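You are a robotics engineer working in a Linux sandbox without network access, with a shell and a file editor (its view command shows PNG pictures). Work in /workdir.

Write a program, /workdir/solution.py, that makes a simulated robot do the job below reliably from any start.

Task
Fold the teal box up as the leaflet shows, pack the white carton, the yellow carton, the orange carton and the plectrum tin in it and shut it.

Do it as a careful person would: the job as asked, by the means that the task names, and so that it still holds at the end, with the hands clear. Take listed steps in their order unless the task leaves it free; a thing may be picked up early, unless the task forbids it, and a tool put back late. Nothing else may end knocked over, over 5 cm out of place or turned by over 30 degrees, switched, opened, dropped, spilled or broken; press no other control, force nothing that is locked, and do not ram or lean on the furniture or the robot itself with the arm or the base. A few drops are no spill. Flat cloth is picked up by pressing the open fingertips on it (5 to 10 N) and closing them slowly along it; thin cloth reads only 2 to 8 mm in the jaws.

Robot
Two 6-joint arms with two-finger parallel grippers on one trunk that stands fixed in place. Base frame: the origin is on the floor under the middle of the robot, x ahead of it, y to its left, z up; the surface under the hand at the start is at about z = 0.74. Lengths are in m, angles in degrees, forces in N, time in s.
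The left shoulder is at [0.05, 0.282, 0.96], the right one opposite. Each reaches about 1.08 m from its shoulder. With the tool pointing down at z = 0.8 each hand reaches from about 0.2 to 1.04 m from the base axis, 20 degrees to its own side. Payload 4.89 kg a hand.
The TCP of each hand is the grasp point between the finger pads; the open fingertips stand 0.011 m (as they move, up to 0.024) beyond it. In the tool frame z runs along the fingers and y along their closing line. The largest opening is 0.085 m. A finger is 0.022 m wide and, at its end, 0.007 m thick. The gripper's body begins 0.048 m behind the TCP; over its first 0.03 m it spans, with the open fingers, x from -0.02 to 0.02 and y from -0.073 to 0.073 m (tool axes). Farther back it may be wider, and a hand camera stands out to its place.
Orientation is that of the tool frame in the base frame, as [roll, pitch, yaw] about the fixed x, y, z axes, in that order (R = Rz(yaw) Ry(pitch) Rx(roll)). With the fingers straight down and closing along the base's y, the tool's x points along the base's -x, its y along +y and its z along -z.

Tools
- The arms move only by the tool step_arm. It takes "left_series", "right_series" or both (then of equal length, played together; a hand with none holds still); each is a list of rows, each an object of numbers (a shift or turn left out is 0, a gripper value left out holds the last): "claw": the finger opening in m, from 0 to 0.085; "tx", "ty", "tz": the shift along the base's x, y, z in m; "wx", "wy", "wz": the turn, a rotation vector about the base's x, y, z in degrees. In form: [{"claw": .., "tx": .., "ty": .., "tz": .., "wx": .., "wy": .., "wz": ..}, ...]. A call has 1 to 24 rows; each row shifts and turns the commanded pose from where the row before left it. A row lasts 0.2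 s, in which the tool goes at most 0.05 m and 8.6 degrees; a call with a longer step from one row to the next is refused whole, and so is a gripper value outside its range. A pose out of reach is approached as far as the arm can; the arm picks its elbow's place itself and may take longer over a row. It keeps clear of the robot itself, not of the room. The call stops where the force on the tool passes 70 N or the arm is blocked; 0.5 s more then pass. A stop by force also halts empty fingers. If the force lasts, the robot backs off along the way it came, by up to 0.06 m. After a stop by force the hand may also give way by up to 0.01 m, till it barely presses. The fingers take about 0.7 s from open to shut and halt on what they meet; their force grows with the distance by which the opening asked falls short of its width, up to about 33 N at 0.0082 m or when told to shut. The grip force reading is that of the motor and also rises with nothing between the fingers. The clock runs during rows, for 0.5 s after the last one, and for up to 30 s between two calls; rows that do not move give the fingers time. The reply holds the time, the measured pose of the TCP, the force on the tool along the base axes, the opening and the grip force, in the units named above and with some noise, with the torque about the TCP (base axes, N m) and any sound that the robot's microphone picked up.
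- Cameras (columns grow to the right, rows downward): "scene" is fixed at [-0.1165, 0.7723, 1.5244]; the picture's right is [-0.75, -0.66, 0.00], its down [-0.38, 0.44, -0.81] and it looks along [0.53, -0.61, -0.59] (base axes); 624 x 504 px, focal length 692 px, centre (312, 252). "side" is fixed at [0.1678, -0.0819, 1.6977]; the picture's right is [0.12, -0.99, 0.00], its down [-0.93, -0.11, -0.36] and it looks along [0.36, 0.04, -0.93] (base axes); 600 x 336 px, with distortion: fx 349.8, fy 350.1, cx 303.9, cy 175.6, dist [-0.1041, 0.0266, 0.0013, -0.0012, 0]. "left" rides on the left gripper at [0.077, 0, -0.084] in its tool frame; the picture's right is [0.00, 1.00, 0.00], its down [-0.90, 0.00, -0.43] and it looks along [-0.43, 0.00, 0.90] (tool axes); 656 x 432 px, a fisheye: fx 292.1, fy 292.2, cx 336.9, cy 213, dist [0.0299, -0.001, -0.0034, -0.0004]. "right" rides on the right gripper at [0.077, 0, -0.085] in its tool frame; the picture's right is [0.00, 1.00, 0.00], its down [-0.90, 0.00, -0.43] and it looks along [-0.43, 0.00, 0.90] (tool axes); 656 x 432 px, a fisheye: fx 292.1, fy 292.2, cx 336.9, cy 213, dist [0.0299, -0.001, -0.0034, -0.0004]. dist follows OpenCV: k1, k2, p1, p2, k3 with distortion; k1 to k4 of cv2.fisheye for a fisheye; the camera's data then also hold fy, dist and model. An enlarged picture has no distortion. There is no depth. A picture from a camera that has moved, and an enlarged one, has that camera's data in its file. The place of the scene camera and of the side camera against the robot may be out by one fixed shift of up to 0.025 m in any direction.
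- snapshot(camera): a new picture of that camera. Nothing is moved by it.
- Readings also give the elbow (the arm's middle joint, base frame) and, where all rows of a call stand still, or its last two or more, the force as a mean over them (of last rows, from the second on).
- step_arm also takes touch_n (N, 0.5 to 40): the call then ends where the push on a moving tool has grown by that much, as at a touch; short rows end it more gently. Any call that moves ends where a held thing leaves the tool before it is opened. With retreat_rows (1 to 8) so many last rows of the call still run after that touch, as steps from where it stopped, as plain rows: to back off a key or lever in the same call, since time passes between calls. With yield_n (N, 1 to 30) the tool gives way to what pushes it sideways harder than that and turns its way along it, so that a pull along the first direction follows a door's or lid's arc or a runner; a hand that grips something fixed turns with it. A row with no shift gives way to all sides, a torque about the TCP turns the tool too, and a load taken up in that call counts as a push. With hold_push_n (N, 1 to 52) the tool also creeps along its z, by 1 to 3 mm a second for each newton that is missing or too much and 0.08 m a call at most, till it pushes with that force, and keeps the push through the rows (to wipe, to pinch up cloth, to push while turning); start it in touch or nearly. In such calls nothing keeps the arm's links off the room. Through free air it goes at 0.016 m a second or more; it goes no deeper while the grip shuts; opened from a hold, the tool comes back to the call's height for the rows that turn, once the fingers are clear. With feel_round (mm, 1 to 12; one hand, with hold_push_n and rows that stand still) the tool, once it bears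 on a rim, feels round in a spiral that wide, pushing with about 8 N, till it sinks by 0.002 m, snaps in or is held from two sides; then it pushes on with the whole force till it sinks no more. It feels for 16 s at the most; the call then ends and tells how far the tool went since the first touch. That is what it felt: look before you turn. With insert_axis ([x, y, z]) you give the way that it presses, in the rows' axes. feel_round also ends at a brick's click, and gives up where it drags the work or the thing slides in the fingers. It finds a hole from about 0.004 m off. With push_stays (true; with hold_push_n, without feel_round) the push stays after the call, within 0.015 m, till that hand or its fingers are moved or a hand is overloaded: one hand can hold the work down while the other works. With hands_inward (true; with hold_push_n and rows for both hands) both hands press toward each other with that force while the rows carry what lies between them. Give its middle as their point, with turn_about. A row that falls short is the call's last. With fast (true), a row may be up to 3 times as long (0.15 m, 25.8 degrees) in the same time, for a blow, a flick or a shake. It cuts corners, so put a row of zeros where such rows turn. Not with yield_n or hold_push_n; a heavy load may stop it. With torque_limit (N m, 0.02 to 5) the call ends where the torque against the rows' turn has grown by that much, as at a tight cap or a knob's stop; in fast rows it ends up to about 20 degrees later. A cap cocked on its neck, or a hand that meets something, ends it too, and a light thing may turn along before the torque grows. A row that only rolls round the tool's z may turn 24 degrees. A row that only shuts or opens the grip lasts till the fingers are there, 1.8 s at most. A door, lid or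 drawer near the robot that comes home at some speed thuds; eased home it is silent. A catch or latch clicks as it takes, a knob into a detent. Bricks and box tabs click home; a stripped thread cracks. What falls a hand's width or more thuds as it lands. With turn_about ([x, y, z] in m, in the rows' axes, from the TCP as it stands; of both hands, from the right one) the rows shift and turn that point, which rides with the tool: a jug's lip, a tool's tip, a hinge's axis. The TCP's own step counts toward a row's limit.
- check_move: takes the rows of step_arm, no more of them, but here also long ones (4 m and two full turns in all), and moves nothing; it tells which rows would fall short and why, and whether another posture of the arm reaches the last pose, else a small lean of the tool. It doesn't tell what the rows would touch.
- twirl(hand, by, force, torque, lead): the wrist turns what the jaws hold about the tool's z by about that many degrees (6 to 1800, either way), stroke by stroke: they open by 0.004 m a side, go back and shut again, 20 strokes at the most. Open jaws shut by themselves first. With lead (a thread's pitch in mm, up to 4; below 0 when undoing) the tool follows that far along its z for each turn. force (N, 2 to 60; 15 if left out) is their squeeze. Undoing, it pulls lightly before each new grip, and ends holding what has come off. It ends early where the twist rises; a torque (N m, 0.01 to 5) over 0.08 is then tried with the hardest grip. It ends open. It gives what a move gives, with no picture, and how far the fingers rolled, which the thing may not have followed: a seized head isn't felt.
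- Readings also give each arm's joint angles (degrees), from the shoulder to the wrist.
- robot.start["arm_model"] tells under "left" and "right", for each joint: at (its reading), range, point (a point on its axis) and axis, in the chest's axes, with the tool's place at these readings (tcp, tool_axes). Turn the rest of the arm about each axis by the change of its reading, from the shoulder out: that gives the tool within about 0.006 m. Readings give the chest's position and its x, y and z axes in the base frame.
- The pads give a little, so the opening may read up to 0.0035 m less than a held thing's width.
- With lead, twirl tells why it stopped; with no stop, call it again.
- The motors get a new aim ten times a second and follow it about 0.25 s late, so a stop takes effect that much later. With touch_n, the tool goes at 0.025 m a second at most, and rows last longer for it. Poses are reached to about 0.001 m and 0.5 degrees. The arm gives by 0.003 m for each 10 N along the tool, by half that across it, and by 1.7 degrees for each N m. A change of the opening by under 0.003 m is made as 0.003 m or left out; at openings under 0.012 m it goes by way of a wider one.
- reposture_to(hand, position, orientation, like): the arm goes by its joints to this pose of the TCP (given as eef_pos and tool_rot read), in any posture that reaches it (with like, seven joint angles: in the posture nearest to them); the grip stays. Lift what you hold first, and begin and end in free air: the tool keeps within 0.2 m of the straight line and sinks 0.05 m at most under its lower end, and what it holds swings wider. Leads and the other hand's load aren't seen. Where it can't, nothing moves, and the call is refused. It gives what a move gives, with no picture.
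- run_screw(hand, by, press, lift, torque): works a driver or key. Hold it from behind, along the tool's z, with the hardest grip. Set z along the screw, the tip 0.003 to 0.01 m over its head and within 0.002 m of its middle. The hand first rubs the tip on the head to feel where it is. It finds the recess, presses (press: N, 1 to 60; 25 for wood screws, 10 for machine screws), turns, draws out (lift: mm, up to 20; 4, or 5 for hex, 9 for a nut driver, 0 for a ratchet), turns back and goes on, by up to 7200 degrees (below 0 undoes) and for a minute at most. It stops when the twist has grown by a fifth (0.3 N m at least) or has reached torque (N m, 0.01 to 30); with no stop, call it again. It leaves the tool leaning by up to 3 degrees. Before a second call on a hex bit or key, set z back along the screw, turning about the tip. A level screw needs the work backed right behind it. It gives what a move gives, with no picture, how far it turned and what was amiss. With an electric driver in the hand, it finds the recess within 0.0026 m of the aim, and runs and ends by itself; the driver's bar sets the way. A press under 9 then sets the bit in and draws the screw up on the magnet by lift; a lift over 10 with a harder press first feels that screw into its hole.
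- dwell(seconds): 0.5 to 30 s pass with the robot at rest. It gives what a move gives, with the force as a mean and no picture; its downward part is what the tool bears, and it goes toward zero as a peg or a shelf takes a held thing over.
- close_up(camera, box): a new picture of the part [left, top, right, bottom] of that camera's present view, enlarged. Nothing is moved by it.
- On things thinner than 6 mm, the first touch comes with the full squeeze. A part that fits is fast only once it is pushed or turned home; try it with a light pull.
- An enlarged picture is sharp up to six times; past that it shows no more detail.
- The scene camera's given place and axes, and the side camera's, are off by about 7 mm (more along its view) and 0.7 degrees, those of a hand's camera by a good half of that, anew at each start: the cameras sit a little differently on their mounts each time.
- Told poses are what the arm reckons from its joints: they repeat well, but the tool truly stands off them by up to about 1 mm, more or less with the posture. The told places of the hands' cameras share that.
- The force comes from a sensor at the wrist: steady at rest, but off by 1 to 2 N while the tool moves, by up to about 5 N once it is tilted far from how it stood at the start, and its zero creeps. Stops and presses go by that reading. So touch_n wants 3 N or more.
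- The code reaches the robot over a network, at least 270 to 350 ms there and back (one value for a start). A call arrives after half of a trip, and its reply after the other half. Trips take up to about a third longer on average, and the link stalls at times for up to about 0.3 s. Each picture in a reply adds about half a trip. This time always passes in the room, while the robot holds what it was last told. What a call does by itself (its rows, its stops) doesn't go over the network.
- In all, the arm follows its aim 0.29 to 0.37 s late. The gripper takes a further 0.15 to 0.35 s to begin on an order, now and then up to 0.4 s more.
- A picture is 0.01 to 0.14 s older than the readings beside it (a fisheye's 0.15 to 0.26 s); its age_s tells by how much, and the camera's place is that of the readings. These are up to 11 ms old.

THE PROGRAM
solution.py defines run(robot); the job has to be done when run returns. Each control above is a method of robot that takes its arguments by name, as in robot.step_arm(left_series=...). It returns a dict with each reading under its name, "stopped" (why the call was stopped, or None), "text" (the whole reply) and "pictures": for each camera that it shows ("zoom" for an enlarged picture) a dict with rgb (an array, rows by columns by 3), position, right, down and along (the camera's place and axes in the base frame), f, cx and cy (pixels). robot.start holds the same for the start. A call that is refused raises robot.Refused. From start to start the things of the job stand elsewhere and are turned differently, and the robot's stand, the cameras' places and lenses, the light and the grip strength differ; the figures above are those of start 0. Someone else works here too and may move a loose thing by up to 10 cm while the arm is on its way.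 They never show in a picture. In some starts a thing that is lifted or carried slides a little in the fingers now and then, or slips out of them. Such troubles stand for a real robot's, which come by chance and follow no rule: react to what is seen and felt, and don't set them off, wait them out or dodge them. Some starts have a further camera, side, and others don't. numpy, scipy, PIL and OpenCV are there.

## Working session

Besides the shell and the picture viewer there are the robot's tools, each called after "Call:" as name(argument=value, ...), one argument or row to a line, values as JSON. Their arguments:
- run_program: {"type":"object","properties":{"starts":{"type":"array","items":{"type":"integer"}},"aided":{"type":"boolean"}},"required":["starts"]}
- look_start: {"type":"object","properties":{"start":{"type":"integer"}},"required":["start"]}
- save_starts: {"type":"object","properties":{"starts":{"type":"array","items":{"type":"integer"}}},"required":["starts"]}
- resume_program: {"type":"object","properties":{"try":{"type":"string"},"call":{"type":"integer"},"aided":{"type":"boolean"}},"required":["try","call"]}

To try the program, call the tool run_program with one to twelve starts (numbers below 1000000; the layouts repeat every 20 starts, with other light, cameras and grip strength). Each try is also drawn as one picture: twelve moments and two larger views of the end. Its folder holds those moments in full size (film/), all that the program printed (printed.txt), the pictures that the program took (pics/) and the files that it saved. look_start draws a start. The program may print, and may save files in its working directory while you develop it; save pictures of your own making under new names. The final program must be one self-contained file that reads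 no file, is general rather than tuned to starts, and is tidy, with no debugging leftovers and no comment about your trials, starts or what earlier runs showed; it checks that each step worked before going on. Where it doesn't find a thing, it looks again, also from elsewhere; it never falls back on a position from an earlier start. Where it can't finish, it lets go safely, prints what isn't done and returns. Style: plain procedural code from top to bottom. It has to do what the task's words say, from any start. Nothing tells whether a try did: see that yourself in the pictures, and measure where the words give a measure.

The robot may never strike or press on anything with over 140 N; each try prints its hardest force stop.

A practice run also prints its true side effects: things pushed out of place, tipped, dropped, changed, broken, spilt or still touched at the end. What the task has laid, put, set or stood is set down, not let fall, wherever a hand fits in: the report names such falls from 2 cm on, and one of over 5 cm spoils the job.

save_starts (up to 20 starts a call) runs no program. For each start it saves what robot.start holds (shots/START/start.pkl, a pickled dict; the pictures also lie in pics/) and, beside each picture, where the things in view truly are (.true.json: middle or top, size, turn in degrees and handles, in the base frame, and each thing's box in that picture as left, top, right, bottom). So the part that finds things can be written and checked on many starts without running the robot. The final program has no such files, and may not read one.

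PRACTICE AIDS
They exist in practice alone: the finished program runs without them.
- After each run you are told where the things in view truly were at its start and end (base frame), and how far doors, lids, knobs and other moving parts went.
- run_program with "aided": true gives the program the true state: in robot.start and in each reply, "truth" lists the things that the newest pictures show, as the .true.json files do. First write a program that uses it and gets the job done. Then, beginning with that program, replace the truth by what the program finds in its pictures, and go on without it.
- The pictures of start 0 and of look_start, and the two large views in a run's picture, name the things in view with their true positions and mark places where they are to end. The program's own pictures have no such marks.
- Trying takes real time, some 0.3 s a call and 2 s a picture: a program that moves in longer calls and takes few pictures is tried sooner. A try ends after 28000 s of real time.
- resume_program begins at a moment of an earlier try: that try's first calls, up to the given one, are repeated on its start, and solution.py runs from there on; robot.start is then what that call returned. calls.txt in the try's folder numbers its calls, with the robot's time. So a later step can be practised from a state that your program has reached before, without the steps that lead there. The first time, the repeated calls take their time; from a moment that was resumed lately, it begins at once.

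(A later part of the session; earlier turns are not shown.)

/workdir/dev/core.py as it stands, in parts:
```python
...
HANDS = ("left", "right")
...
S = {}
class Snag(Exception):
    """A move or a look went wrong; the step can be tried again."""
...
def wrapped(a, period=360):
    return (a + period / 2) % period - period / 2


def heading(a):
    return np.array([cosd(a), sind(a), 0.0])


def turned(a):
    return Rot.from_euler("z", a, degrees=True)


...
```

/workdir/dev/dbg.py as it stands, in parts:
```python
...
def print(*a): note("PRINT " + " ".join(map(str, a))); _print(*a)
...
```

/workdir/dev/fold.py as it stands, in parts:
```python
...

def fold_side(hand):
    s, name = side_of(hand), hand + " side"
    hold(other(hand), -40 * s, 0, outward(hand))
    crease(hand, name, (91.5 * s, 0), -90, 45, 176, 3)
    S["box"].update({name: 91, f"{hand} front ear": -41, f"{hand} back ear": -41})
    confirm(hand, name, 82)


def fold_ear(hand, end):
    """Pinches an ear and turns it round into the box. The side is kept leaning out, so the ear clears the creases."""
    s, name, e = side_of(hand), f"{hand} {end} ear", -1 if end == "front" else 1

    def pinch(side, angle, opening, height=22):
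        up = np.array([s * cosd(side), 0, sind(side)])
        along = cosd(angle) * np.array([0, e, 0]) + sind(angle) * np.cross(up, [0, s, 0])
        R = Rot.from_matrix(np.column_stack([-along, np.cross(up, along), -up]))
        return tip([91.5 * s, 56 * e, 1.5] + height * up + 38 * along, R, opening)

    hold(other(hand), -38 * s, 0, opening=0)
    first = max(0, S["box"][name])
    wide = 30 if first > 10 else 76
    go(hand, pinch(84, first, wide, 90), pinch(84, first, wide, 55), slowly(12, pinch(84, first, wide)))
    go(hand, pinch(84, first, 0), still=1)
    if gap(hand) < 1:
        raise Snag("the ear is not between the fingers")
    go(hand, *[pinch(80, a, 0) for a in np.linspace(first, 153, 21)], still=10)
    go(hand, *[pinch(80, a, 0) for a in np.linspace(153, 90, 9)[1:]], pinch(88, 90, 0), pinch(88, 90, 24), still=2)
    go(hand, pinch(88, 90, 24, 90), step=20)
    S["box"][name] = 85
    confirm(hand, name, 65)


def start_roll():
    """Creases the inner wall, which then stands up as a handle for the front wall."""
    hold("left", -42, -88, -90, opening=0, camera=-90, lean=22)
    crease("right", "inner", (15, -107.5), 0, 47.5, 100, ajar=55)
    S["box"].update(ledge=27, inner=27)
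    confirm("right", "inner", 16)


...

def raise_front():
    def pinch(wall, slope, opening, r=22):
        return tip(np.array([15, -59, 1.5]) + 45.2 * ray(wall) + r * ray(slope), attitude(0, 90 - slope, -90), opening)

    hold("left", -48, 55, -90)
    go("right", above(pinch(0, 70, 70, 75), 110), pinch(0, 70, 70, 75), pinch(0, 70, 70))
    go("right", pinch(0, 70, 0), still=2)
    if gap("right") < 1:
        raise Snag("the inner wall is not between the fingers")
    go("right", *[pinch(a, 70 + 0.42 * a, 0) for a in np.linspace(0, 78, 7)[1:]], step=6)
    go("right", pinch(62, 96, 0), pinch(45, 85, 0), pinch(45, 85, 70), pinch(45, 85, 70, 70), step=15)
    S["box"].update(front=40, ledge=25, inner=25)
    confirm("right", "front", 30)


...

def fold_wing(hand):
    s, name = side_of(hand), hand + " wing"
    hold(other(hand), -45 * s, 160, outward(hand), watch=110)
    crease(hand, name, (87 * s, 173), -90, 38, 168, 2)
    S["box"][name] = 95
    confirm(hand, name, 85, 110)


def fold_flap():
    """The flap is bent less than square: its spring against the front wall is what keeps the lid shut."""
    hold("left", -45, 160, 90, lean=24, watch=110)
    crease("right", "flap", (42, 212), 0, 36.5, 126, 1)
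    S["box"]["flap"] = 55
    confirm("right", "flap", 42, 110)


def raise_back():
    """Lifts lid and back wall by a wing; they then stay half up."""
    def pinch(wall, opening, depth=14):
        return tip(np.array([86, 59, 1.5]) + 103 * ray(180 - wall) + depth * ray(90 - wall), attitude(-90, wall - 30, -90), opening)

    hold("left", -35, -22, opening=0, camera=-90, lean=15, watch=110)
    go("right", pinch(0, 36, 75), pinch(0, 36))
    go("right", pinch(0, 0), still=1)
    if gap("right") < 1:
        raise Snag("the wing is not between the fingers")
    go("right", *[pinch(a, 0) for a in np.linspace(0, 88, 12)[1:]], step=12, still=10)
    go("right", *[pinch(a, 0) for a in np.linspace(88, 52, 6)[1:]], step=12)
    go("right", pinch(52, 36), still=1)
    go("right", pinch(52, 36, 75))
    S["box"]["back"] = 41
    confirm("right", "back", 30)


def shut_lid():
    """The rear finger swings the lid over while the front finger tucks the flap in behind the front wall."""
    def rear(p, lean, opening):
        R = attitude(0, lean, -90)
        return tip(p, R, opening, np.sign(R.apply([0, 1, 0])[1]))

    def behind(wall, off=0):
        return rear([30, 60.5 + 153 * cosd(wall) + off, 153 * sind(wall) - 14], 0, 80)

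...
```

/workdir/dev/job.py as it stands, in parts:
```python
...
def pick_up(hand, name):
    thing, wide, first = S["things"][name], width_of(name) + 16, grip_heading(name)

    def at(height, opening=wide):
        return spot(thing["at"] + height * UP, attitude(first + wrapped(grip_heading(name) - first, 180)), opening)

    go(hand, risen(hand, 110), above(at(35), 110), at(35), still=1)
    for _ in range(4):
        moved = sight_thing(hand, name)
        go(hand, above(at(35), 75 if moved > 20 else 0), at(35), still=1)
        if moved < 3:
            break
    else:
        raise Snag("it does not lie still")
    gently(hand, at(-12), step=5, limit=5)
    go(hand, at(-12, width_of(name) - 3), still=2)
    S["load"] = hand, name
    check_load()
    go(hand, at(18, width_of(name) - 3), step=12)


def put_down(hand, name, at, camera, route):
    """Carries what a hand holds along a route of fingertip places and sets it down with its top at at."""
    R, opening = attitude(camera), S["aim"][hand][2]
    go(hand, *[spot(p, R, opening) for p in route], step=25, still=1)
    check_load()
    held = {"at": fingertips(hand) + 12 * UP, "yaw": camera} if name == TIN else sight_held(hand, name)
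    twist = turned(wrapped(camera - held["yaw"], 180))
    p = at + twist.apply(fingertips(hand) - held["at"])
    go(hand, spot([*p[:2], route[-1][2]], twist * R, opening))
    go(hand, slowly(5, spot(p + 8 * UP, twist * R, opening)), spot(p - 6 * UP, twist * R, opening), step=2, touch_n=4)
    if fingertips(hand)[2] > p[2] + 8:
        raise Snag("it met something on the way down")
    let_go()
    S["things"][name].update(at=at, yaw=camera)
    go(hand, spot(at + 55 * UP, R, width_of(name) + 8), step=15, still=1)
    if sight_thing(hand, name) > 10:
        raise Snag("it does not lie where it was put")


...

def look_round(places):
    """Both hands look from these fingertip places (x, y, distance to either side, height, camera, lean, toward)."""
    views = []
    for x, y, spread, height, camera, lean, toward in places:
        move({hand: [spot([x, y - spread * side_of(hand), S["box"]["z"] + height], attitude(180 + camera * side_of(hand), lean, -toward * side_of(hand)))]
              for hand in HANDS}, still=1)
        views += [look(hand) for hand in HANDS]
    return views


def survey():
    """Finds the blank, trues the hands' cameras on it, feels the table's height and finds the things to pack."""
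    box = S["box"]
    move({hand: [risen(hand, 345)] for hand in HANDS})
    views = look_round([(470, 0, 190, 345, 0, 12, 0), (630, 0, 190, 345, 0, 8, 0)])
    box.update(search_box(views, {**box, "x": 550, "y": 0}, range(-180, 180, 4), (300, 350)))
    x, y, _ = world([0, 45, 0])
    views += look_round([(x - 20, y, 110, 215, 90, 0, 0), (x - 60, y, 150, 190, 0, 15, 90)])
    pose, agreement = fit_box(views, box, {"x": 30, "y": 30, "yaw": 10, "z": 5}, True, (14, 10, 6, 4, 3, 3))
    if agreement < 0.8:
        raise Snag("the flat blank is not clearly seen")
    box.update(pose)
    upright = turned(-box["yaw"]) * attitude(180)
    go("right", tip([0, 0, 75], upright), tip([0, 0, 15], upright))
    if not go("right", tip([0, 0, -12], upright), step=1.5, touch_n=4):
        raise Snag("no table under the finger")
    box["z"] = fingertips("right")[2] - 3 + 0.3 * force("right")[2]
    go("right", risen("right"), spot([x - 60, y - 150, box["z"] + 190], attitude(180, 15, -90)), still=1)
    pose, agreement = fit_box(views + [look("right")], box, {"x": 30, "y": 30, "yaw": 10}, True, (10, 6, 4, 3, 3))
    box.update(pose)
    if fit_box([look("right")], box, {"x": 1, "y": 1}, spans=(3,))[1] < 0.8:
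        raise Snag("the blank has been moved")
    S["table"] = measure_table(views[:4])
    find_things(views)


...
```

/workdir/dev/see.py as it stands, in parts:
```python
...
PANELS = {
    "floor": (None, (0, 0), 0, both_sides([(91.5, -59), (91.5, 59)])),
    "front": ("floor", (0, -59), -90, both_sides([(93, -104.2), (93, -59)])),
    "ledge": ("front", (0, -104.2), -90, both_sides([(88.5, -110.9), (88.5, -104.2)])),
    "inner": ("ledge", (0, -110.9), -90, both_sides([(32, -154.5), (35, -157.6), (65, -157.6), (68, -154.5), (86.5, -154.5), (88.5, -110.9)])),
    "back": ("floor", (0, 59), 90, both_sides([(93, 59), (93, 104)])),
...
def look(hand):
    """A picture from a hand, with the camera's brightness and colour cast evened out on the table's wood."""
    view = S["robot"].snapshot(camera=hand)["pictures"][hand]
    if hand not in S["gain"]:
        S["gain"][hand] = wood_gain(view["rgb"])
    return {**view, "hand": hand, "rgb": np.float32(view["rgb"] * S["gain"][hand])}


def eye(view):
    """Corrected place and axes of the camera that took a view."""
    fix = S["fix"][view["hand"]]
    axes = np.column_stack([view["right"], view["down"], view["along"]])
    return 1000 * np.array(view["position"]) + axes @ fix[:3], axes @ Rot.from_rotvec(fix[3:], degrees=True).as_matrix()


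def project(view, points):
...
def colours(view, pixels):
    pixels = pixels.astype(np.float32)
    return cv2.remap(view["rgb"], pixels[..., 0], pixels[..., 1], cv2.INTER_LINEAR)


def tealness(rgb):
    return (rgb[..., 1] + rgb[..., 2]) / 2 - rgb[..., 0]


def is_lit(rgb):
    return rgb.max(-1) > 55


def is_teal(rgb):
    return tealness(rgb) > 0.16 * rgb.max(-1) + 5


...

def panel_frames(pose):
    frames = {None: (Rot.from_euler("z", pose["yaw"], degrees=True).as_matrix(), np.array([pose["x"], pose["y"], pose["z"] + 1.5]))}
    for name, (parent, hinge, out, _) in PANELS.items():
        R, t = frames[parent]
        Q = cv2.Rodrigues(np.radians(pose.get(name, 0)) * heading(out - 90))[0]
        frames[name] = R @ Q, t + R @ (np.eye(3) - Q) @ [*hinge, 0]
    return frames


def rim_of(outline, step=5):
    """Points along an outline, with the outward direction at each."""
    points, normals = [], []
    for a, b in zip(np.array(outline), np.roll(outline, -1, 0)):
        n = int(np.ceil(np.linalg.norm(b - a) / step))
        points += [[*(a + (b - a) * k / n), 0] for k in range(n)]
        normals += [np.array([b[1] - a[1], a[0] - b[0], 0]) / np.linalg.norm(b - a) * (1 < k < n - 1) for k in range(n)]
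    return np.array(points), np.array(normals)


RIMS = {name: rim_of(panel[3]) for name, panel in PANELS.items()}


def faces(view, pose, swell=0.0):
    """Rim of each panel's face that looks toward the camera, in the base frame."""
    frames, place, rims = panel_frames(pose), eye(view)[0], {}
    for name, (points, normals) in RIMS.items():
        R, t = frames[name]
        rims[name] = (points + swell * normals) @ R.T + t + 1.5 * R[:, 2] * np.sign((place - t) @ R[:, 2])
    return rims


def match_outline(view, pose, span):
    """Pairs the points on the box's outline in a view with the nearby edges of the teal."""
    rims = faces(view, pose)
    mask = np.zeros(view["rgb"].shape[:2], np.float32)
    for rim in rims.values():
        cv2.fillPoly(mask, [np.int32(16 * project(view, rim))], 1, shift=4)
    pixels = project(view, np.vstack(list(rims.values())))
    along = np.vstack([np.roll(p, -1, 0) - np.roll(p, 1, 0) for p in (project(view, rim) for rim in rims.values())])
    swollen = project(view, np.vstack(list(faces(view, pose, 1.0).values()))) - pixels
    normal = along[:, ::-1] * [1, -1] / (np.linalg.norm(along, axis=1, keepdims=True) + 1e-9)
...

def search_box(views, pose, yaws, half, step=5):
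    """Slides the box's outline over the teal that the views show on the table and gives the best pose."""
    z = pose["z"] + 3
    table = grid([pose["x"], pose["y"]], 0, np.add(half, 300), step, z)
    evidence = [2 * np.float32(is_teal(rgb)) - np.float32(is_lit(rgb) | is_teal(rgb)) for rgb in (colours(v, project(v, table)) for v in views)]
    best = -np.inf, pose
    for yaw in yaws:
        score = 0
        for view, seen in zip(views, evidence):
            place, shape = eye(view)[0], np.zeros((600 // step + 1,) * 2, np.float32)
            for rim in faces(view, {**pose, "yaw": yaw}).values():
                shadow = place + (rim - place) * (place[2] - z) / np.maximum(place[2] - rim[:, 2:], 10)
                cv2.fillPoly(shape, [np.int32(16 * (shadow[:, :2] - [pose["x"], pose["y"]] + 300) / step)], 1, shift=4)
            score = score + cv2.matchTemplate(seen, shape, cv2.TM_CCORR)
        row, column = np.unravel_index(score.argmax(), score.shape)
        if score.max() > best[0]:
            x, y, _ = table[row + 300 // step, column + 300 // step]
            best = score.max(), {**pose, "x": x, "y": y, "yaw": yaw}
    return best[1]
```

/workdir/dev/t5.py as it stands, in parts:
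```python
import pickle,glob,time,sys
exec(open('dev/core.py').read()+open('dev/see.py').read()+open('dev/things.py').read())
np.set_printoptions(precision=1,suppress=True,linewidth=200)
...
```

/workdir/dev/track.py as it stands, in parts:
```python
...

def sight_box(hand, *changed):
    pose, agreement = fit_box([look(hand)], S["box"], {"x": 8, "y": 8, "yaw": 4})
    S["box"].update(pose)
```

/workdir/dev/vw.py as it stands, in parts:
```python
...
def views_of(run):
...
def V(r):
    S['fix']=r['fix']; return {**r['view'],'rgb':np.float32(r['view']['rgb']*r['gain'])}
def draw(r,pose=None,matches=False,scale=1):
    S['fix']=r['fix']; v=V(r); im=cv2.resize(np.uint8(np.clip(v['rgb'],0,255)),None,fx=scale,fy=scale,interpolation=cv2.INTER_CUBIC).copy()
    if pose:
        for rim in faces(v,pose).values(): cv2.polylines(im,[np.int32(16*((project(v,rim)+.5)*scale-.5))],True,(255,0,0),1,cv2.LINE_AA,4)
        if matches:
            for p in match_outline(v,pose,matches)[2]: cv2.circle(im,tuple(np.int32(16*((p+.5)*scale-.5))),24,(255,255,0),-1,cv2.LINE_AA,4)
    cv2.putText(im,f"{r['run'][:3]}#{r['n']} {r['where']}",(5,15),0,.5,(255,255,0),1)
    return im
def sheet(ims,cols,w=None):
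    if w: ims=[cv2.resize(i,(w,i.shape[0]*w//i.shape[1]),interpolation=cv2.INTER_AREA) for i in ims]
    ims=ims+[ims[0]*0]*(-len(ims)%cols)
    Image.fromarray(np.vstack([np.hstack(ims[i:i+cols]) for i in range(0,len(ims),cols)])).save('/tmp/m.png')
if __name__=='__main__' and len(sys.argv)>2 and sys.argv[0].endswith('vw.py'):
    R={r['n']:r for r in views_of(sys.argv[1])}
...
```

View /tmp/m.png

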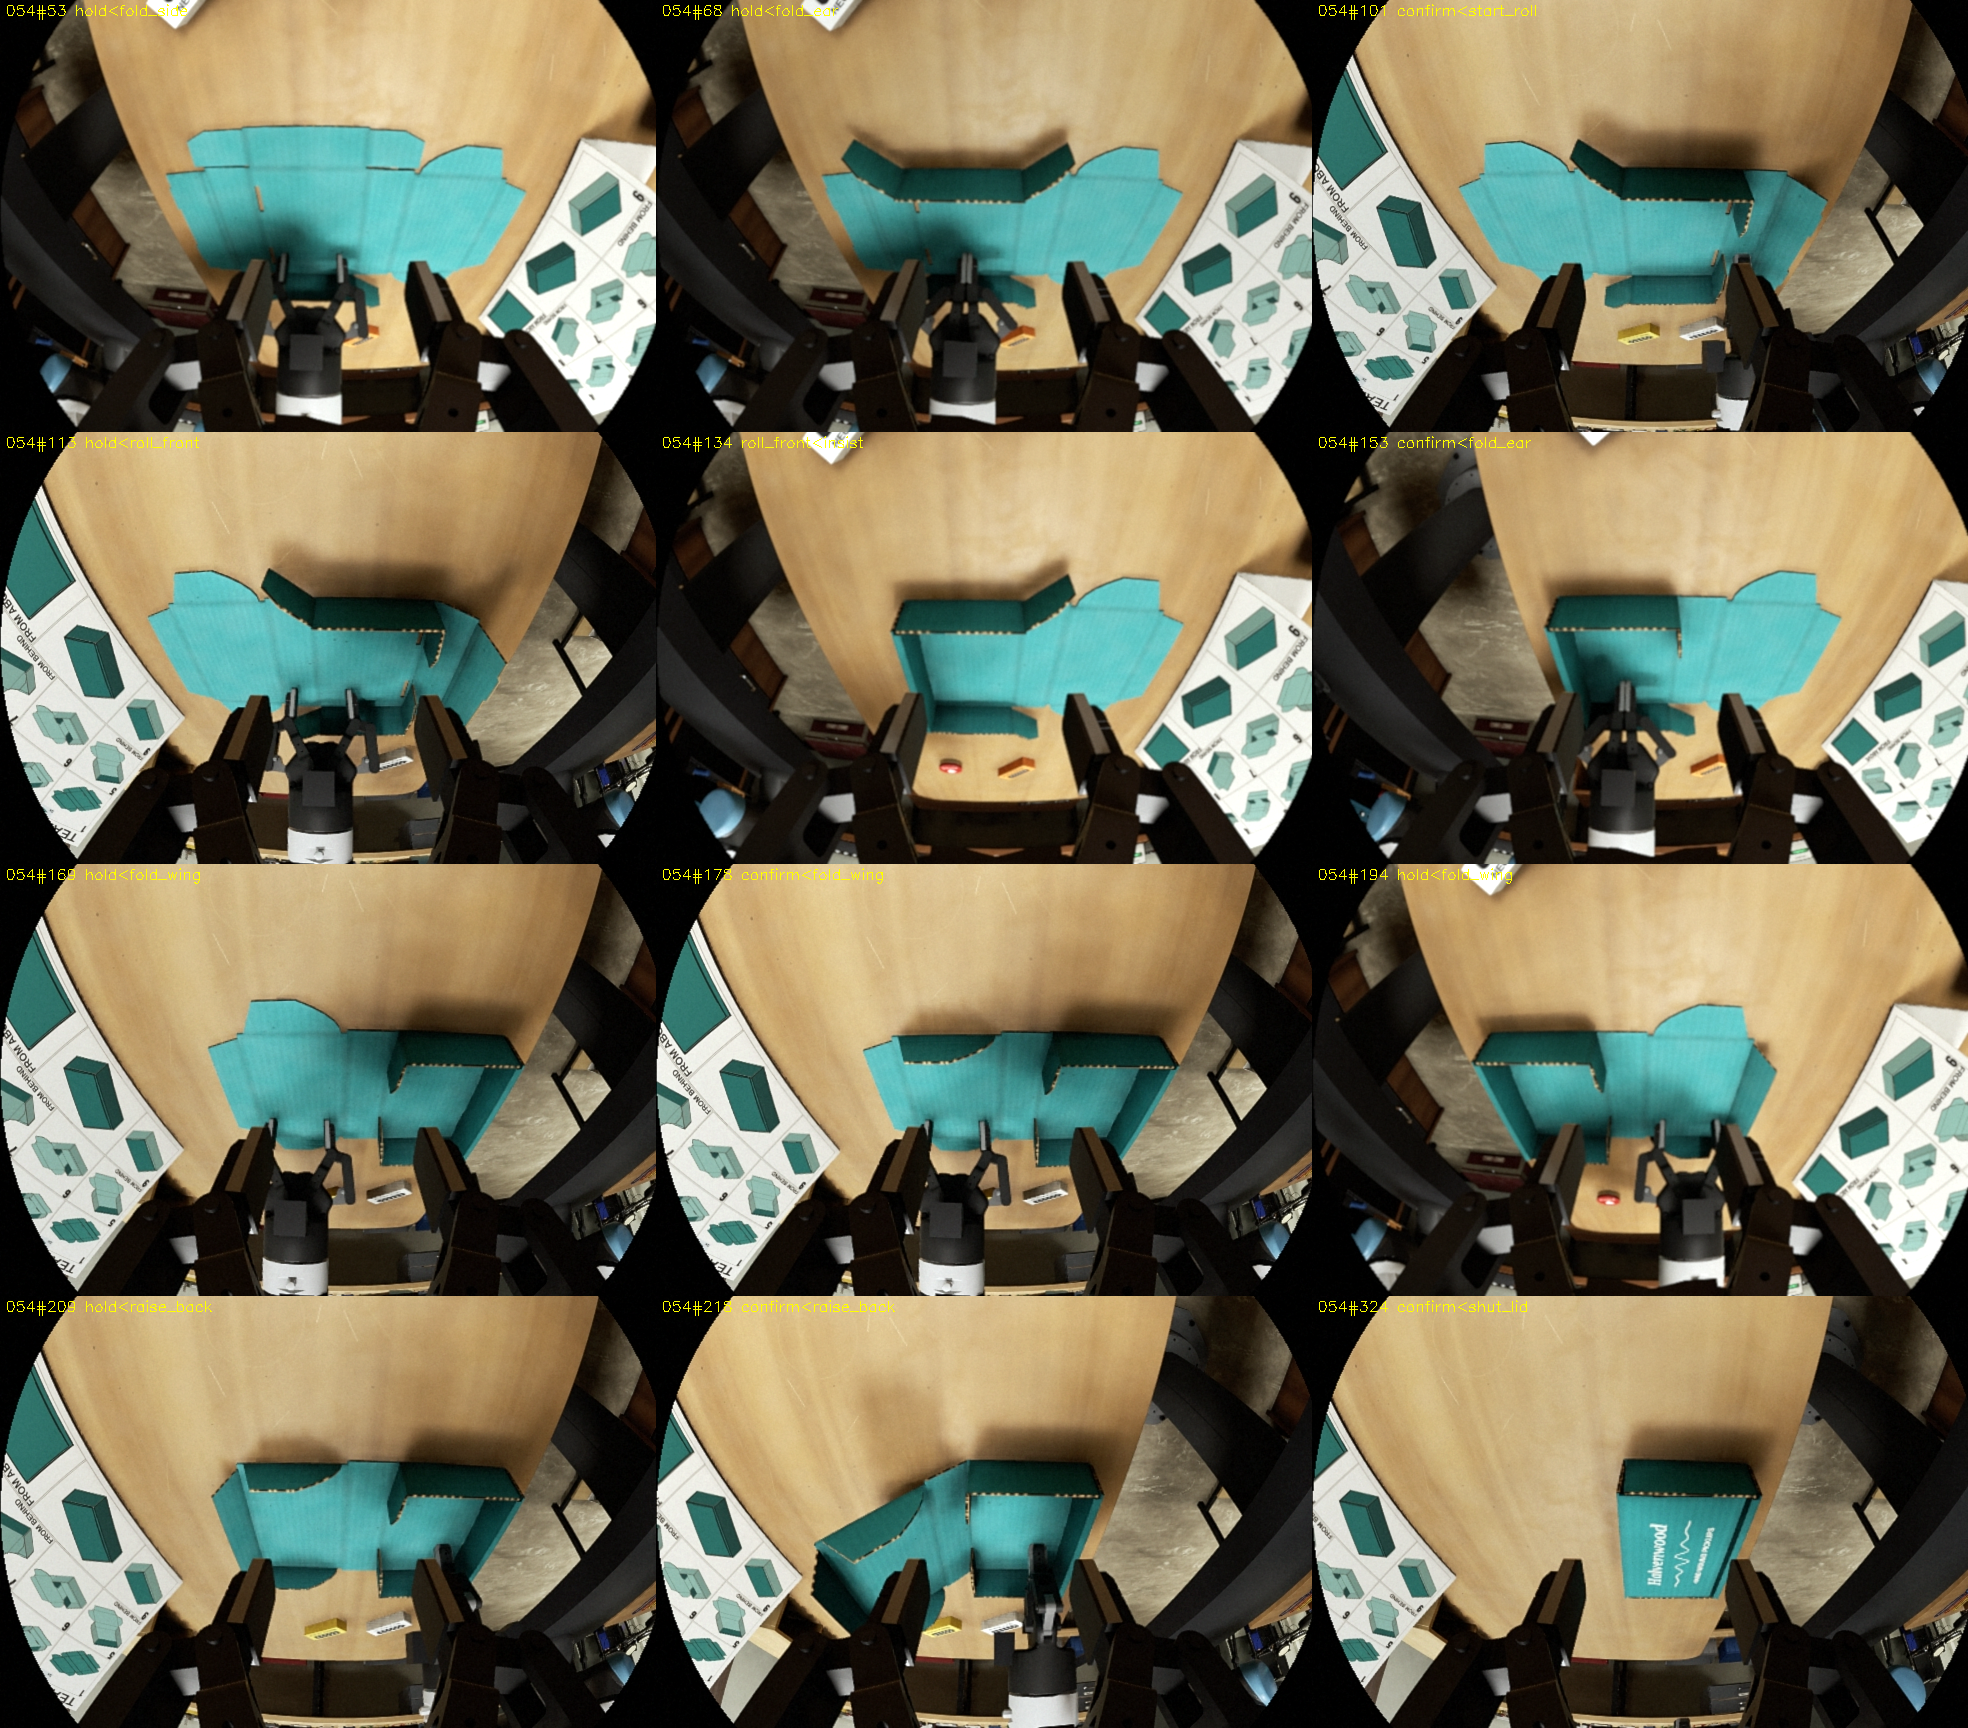

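```bash
cd /workdir; cp dev/see.py dev/old/see_a.py; cp dev/track.py dev/old/track_a.py; cp dev/fold.py dev/old/fold_a.py; cp dev/job.py dev/old/job_a.py
python3 - <<'E'
s=open('dev/see.py').read()
a=s.index('def panel_frames'); b=s.index('def search_box')
new='''def panel_frames(pose):
    """Rotation and shift of each panel. The narrow ledge is taken to be bent as far as the inner wall."""
    frames = {None: (turned(pose["yaw"]).as_matrix(), np.array([pose["x"], pose["y"], pose["z"] + 1.5]))}
    for name, (parent, hinge, out, _) in PANELS.items():
        R, t = frames[parent]
        Q = cv2.Rodrigues(np.radians(pose.get("inner" if name == "ledge" else name, 0)) * heading(out - 90))[0]
        frames[name] = R @ Q, t + R @ (np.eye(3) - Q) @ [*hinge, 0]
    return frames


def rim_of(outline, step=5):
    """Points along an outline, with the outward direction at each."""
    points, normals = [], []
    for a, b in zip(np.array(outline), np.roll(outline, -1, 0)):
        n = int(np.ceil(np.linalg.norm(b - a) / step))
        points += [[*(a + (b - a) * k / n), 0] for k in range(n)]
        normals += [np.array([b[1] - a[1], a[0] - b[0], 0]) / np.linalg.norm(b - a) * (1 < k < n - 1) for k in range(n)]
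    return np.array(points), np.array(normals)


RIMS = {name: rim_of(panel[3]) for name, panel in PANELS.items()}
OWNER = np.array([name for name, (points, _) in RIMS.items() for _ in points])
IS_CUT = np.array([all(cv2.pointPolygonTest(np.float32(panel[3]), p[:2].tolist(), False) < 0 for panel in PANELS.values())
                   for points, normals in RIMS.values() for p in points + 0.7 * normals])


def rims_seen(view, pose, swell=0.0, thickness=3.0):
    """Rim of each panel's face that looks toward the camera, in the base frame."""
    frames, place, rims = panel_frames(pose), eye(view)[0], []
    for name, (points, normals) in RIMS.items():
        R, t = frames[name]
        rims.append((points + swell * normals) @ R.T + t + thickness / 2 * R[:, 2] * np.sign((place - t) @ R[:, 2]))
    return np.vstack(rims)


def match_edges(view, pose, span):
    """Looks across the rims for the border of the teal or, where teal lies behind, for the brown cut edge of the card.

    Gives the rim points that should show, those that do, and where they are in the picture."""
    rim, swollen = rims_seen(view, pose), rims_seen(view, pose, 1.0)
    pixels, ray = project(view, rim), eye(view)[0] - rim
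    mask = np.zeros(view["rgb"].shape[:2], np.float32)
    for name in PANELS:
        cv2.fillPoly(mask, [np.int32(16 * pixels[OWNER == name])], 1, shift=4)
    along = np.roll(pixels, -1, 0) - np.roll(pixels, 1, 0)
    normal = along[:, ::-1] * [1, -1] / (np.linalg.norm(along, axis=1, keepdims=True) + 1e-9)
    normal *= np.sign((normal * (project(view, swollen) - pixels)).sum(1, keepdims=True))
    covered = colours({"rgb": mask}, pixels[:, None] + np.array([-3, 2.5, 4.5])[:, None] * normal[:, None]) > 0.1
    border = covered[:, 0] & ~covered[:, 1:].any(1)
    cut = IS_CUT & covered.all(1) & (((swollen - rim) * ray).sum(1) > 0.5 * np.linalg.norm(ray, axis=1))
    steps = np.arange(-span - 3, span + 3.1, 0.5)
    line = np.where(cut[:, None], project(view, rims_seen(view, pose, thickness=0)), pixels)[:, None] + steps[:, None] * normal[:, None]
    rgb = np.mean([colours(view, line + k * along[:, None]) for k in (-0.25, 0, 0.25)], axis=0)
    teal, within, beyond = tealness(rgb), is_teal(rgb), ~is_teal(rgb) & is_lit(rgb)
    fall = (teal[:, :-12] - teal[:, 12:] + 2 * (teal[:, 4:-8] - teal[:, 8:-4])) * within[:, :-12] * beyond[:, 12:]
    dip = (0.6 * np.minimum(teal[:, :-12], teal[:, 12:]) - teal[:, 6:-6] - 3) * within[:, :-12] * within[:, 12:]
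    strength = np.where(cut[:, None], dip, fall) * (1 - 0.3 * np.abs(steps[6:-6]) / span)
    best, rows = strength.argmax(1), np.arange(len(line))
    window = teal[rows[:, None], best[:, None] + np.arange(13)]
    inside = np.clip((window - window[:, -1:]) / (window[:, :1] - window[:, -1:] + 1e-6), 0, 1)
    offset = steps[best] + np.where(cut, 3, 0.5 * (inside.sum(1) - 0.5))
    found = (cut | border) & (strength[rows, best] > 0)
    expected = (cut | border) & (within | beyond)[:, np.abs(steps) < 4].all(1)
    return expected | found, found, normal[found], (pixels + offset[:, None] * normal)[found]


def fit_box(views, pose, doubt, calibrate=False, spans=(12, 8, 5, 3, 3)):
    """Refines the entries of pose that have a doubt. Gives the pose and the share of the edges that agree with it."""
    keys = list(doubt)
    start = np.array([pose[k] for k in keys] + [0.0] * 12 * calibrate)
    sigma = np.array([doubt[k] for k in keys] + [4, 4, 4, 0.6, 0.6, 0.6] * 2 * calibrate)

    def unpack(x):
        if calibrate:
            S["fix"] = dict(zip(HANDS, x[len(keys):].reshape(2, 6)))
        return {**pose, **dict(zip(keys, x))}

    def misses(x):
        p = unpack(x)
        return np.concatenate([((project(v, rims_seen(v, p)[found]) - place) * normal).sum(1) for v, (_, found, normal, place) in zip(views, matches)])

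    x = start.copy()
    for span in spans:
        matches = [match_edges(v, unpack(x), span) for v in views]
        miss = misses(x)
        J = np.column_stack([np.clip((misses(x + 0.1 * e) - miss) / 0.1, -9, 9) for e in np.eye(len(x))])
        step = np.zeros(len(x))
        for _ in range(8):
            w = 0.3 / (1 + ((miss + J @ step) / (span / 4)) ** 2)
            step = -np.linalg.solve(J.T * w @ J + np.diag(sigma ** -2.0), J.T * w @ miss + (x - start) / sigma ** 2)
        x += step
    miss = misses(x)
    return unpack(x), (np.abs(miss) < 1.5).sum() / max(20, sum(m[0].sum() for m in matches))


def best_angle(view, pose, name):
    """Swings a panel through its range and gives the angle at which most edges show and fewest are missing."""
    angles = np.arange(-50 if "ear" in name else 0, 125, 2)
    counts = [np.sum(match_edges(view, {**pose, name: a}, 2)[:2], axis=1) for a in angles]
    return angles[np.argmax(np.convolve(np.pad(np.dot(counts, [-1, 2]), 1, "edge"), [1, 2, 1], "valid"))]


'''
s=s[:a]+new+s[b:]
s=s.replace('''            for rim in faces(view, {**pose, "yaw": yaw}).values():
                shadow = place + (rim - place) * (place[2] - z) / np.maximum(place[2] - rim[:, 2:], 10)
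                cv2.fillPoly(shape, [np.int32(16 * (shadow[:, :2] - [pose["x"], pose["y"]] + 300) / step)], 1, shift=4)
''','''            rim = rims_seen(view, {**pose, "yaw": yaw})
            shadow = place + (rim - place) * (place[2] - z) / np.maximum(place[2] - rim[:, 2:], 10)
            for name in PANELS:
                cv2.fillPoly(shape, [np.int32(16 * (shadow[OWNER == name, :2] - [pose["x"], pose["y"]] + 300) / step)], 1, shift=4)
''')
open('dev/see.py','w').write(s)
s=open('dev/track.py').read()
s=s[:s.index('def sight_box')]+'''def sight_box(hand, *changed):
    """Measures where the box stands and how far its panels are bent; those named may be at any angle."""
    views, box = [look(hand)], S["box"]
    place = {"x": 20, "y": 20, "yaw": 8}
    bent = {name: 8 if name in changed else 2.5 for name in PANELS if name in changed or box.get(name)}
    results = []
    for searching in (False, True):
        pose = search_box(views, box, box["yaw"] + np.arange(-48, 49, 3), (100, 100)) if searching else box
        pose = fit_box(views, pose, place)[0]
        for name in changed:
            pose[name] = best_angle(views[0], pose, name)
        results.append(fit_box(views, pose, {**place, **bent}, spans=(6, 4, 3, 3)))
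        if results[-1][1] > 0.8:
            break
    pose, S["agreement"] = max(results, key=lambda r: r[1])
    if S["agreement"] < 0.5:
        raise Snag("the box does not look as it should")
    box.update(pose)
'''
open('dev/track.py','w').write(s)
s=open('dev/vw.py').read()
s=s.replace("for rim in faces(v,pose).values(): cv2","for rim in [rims_seen(v,pose)[OWNER==k] for k in PANELS]: cv2")
s=s.replace("            for p in match_outline(v,pose,matches)[2]: cv2.circle(im,tuple(np.int32(16*((p+.5)*scale-.5))),24,(255,255,0),-1,cv2.LINE_AA,4)",
"""            e,f,_,P=match_edges(v,pose,matches)
            for p in P: cv2.circle(im,tuple(np.int32(16*((p+.5)*scale-.5))),24,(255,255,0),-1,cv2.LINE_AA,4)
            for p in project(v,rims_seen(v,pose)[e&~f]): cv2.circle(im,tuple(np.int32(16*((p+.5)*scale-.5))),32,(255,0,255),-1,cv2.LINE_AA,4)""")
open('dev/vw.py','w').write(s)
E
cat > dev/t7.py <<'E'
exec(open('/workdir/dev/vw.py').read())
def short(n): return "".join(w[0] for w in n.split()).upper() if " " in n else n
def tr(r):
    t=dict(r['true'])
    if 'ledge' in t and 'inner' in t: t['inner']=(t['inner']+t['ledge'])/2
    t.pop('ledge',0); return t
def changed_of(r):
    w=r['where']; h=r['view']['hand']; b=r['box']
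    if not w.startswith('confirm'): return ()
    f=w.split('<')[1]
    if f=='fold_ear': return (h+(' back ear' if b['front']>60 else ' front ear'),)
    return ({'fold_side':h+' side','start_roll':'inner','raise_front':'front','fold_wing':h+' wing','fold_flap':'flap','raise_back':'back','shut_lid':'lid'}[f],)
def chain(run,verbose=True,only=None):
    R=[r for r in views_of(run) if r['true'] and not any(k in r['where'] for k in ('survey','sight_thing','sight_held','hunt','look_round'))]
    own=None; out=[]
    for r in R:
        prior=dict(r['box']); prior['inner']=(prior['inner']+prior.pop('ledge',prior['inner']))/2
        if own is not None:
            jump=np.hypot(prior['x']-post['x'],prior['y']-post['y'])>3 or abs(wrapped(prior['yaw']-post['yaw']))>1.5
            for k in prior:
                if (k in('x','y','yaw') and not jump) or (k not in('x','y','yaw') and abs(prior[k]-post[k])<1e-6): prior[k]=own[k]
        t=tr(r); post={**r['box'],**t}
        S['box']=dict(prior); v=V(r); globals()['look']=lambda h: v
        t0=time.time(); ch=changed_of(r)
        try: sight_box(v['hand'],*ch); bad=''
        except Snag as e: bad='SNAG'
        own=dict(S['box']); r['own']=dict(own); r['prior']=prior
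        d=np.array([own.get(k)-t.get(k,np.nan) for k in('x','y','yaw')]); d[2]=wrapped(d[2])
        ang=' '.join(f"{'*'*(k in ch)}{short(k)}={own[k]:.0f}({t[k]:.0f})" for k in PANELS if k in t and (k in ch or abs(own[k]-t[k])>4))
        flag=bad or np.hypot(*d[:2])>1.8 or abs(d[2])>.8 or any(abs(own[k]-t[k])>4 for k in ch if k in t)
        if verbose or flag: print(f"{r['run'][:3]}/{r['run'][9:]}#{r['n']} {r['where'][:16]} {S['agreement']:.2f} {d} {time.time()-t0:.1f}s {ang} {bad}")
        r['d']=d; r['agr']=S['agreement']
        if bad or np.hypot(*d[:2])>6: own.update(t)
    return R
if __name__=='__main__' and sys.argv[0].endswith('t7.py'):
    A=[]
    for run in sys.argv[2:]: A+=chain(run,sys.argv[1]=='v')
    D=np.array([r['d'] for r in A]); print(len(A),'rms',np.sqrt(np.nanmedian(D**2,0)).round(2).tolist(),'agr',np.percentile([r['agr'] for r in A],[0,5,25,50]).round(2).tolist())
    pickle.dump([{k:r[k] for k in('run','n','own','prior')} for r in A],open('/tmp/own.pkl','wb'))
E
python3 dev/t7.py v 054_start1
```

```text
054/1#26 settle<hold 0.88 [ 0.4 -1.   0.1] 0.2s  
054/1#34 settle<hold 0.88 [ 0.9 -0.   0.2] 0.2s  
054/1#38 hold<fold_side 0.87 [0.9 0.1 0.1] 0.2s  
054/1#48 confirm<fold_sid 0.87 [0.4 0.6 0. ] 0.8s *RS=90(91) 
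054/1#53 hold<fold_side 0.92 [0.  0.9 0.1] 0.2s  
054/1#63 confirm<fold_sid 0.90 [ 0.6 -0.3  0.3] 0.8s *LS=89(91) 
054/1#68 hold<fold_ear 0.91 [ 0.5 -0.3  0.3] 0.2s  
054/1#76 confirm<fold_ear 0.93 [0.2 0.8 0.1] 1.1s *LFE=88(86) 
054/1#80 hold<fold_ear 0.92 [ 0.7 -0.1  0.1] 0.2s  
054/1#88 confirm<fold_ear 0.95 [ 0.2 -0.2 -0.1] 1.1s *RFE=85(87) 
054/1#92 hold<start_roll 0.96 [ 0.4  0.3 -0.1] 0.2s  
054/1#101 confirm<start_ro 0.94 [-0.1 -0.2 -0.3] 0.8s *inner=21(22) 
054/1#105 hold<raise_front 0.93 [ 0.3  0.3 -0.4] 0.2s  
054/1#111 confirm<raise_fr 0.94 [ 1.   0.9 -0.7] 0.8s *front=34(37) 
054/1#113 hold<roll_front 0.85 [ 0.7  0.8 -0.7] 0.2s front=31(37) 
054/1#134 roll_front<insis 0.86 [-0.2 -0.3 -0.2] 0.2s  
054/1#141 settle<hold 0.86 [0.4 0.9 0. ] 0.2s  
054/1#145 hold<fold_ear 0.86 [ 0.2 -0.6  0.4] 0.2s  
054/1#153 confirm<fold_ear 0.86 [ 0.5 -0.   0.8] 1.1s *LBE=85(85) 
054/1#157 hold<fold_ear 0.86 [0.5 0.2 0.4] 0.2s  
054/1#165 confirm<fold_ear 0.86 [ 0.9  1.5 -0.1] 1.0s *RBE=88(85) 
054/1#169 hold<fold_wing 0.78 [-0.2  0.1  0.2] 0.4s  
054/1#178 confirm<fold_win 0.79 [-0.2 -0.4 -0. ] 1.5s *RW=125(92) 
054/1#180 hold<fold_flap 0.80 [-0.1 -1.   0.2] 0.2s RW=125(92) 
054/1#189 confirm<fold_fla 0.82 [-0.9 -0.6 -0.1] 0.7s *flap=50(53) RW=125(92) 
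054/1#194 hold<fold_wing 0.77 [-1.1  0.  -0.1] 0.4s RW=125(92) 
054/1#204 confirm<fold_win 0.79 [-0.9  0.   0.2] 1.7s *LW=124(92) RW=125(92) 
054/1#209 hold<raise_back 0.78 [-1.1 -0.3 -0.1] 0.5s  
054/1#218 confirm<raise_ba 0.85 [-1.5  0.4 -0.1] 0.8s *back=40(41) 
054/1#221 pack<insist 0.83 [-1.6  0.1  0.2] 0.2s LW=124(92) 
054/1#234 pack<insist 0.85 [-0.7 -0.3  0.4] 0.2s LW=125(92) 
054/1#251 pack<insist 0.89 [-0.9  0.1  0.5] 0.2s LW=125(92) 
054/1#268 pack<insist 0.82 [-0.7  0.7 -0.2] 0.2s RW=126(90) 
054/1#285 close_ranks<insi 0.82 [-1.   0.8 -0.2] 0.2s RW=126(90) 
054/1#291 close_ranks<insi 0.85 [-1.  -0.  -0.2] 0.2s RW=126(90) 
054/1#294 pack<insist 0.83 [-0.8  0.1 -0.3] 0.2s RW=126(90) 
054/1#309 shut_lid<insist 0.85 [-1.   0.3 -0.2] 0.2s RW=126(90) 
054/1#312 shut_lid<insist 0.79 [-0.7  0.8 -0.5] 0.5s RW=126(90) 
054/1#324 confirm<shut_lid 0.81 [-0.1 -0.4 -0.6] 0.8s *lid=94(94) RW=126(89) 
39 rms [0.66, 0.3, 0.19] agr [0.77, 0.78, 0.82, 0.86]
```

```bash
cd /workdir; cat > /tmp/a.py <<'E'
exec(open('/workdir/dev/t7.py').read())
R={r['n']:r for r in views_of('054_start1')}
ims=[draw(R[n],{**R[n]['box'],**tr(R[n])},3,3)[350:1000,400:1550] for n in (178,204)]
sheet(ims,1)
r=R[178]; v=V(r); p={**r['box'],**tr(r)}
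for a in range(70,130,4):
    e,f,_,_=match_edges(v,{**p,'right wing':a},2); m=OWNER=='right wing'; print(a,e[m].sum(),f[m].sum(),e.sum(),f.sum(),end=' | ')
E
python3 /tmp/a.py
```

```text
70 24 17 205 169 | 74 24 17 205 169 | 78 24 17 205 169 | 82 24 18 205 170 | 86 24 23 205 175 | 90 24 24 205 176 | 94 24 24 205 176 | 98 24 19 206 172 | 102 24 17 207 171 | 106 18 17 201 171 | 110 17 17 202 173 | 114 17 17 203 174 | 118 17 17 204 175 | 122 17 17 206 177 | 126 17 17 209 180 | 
```

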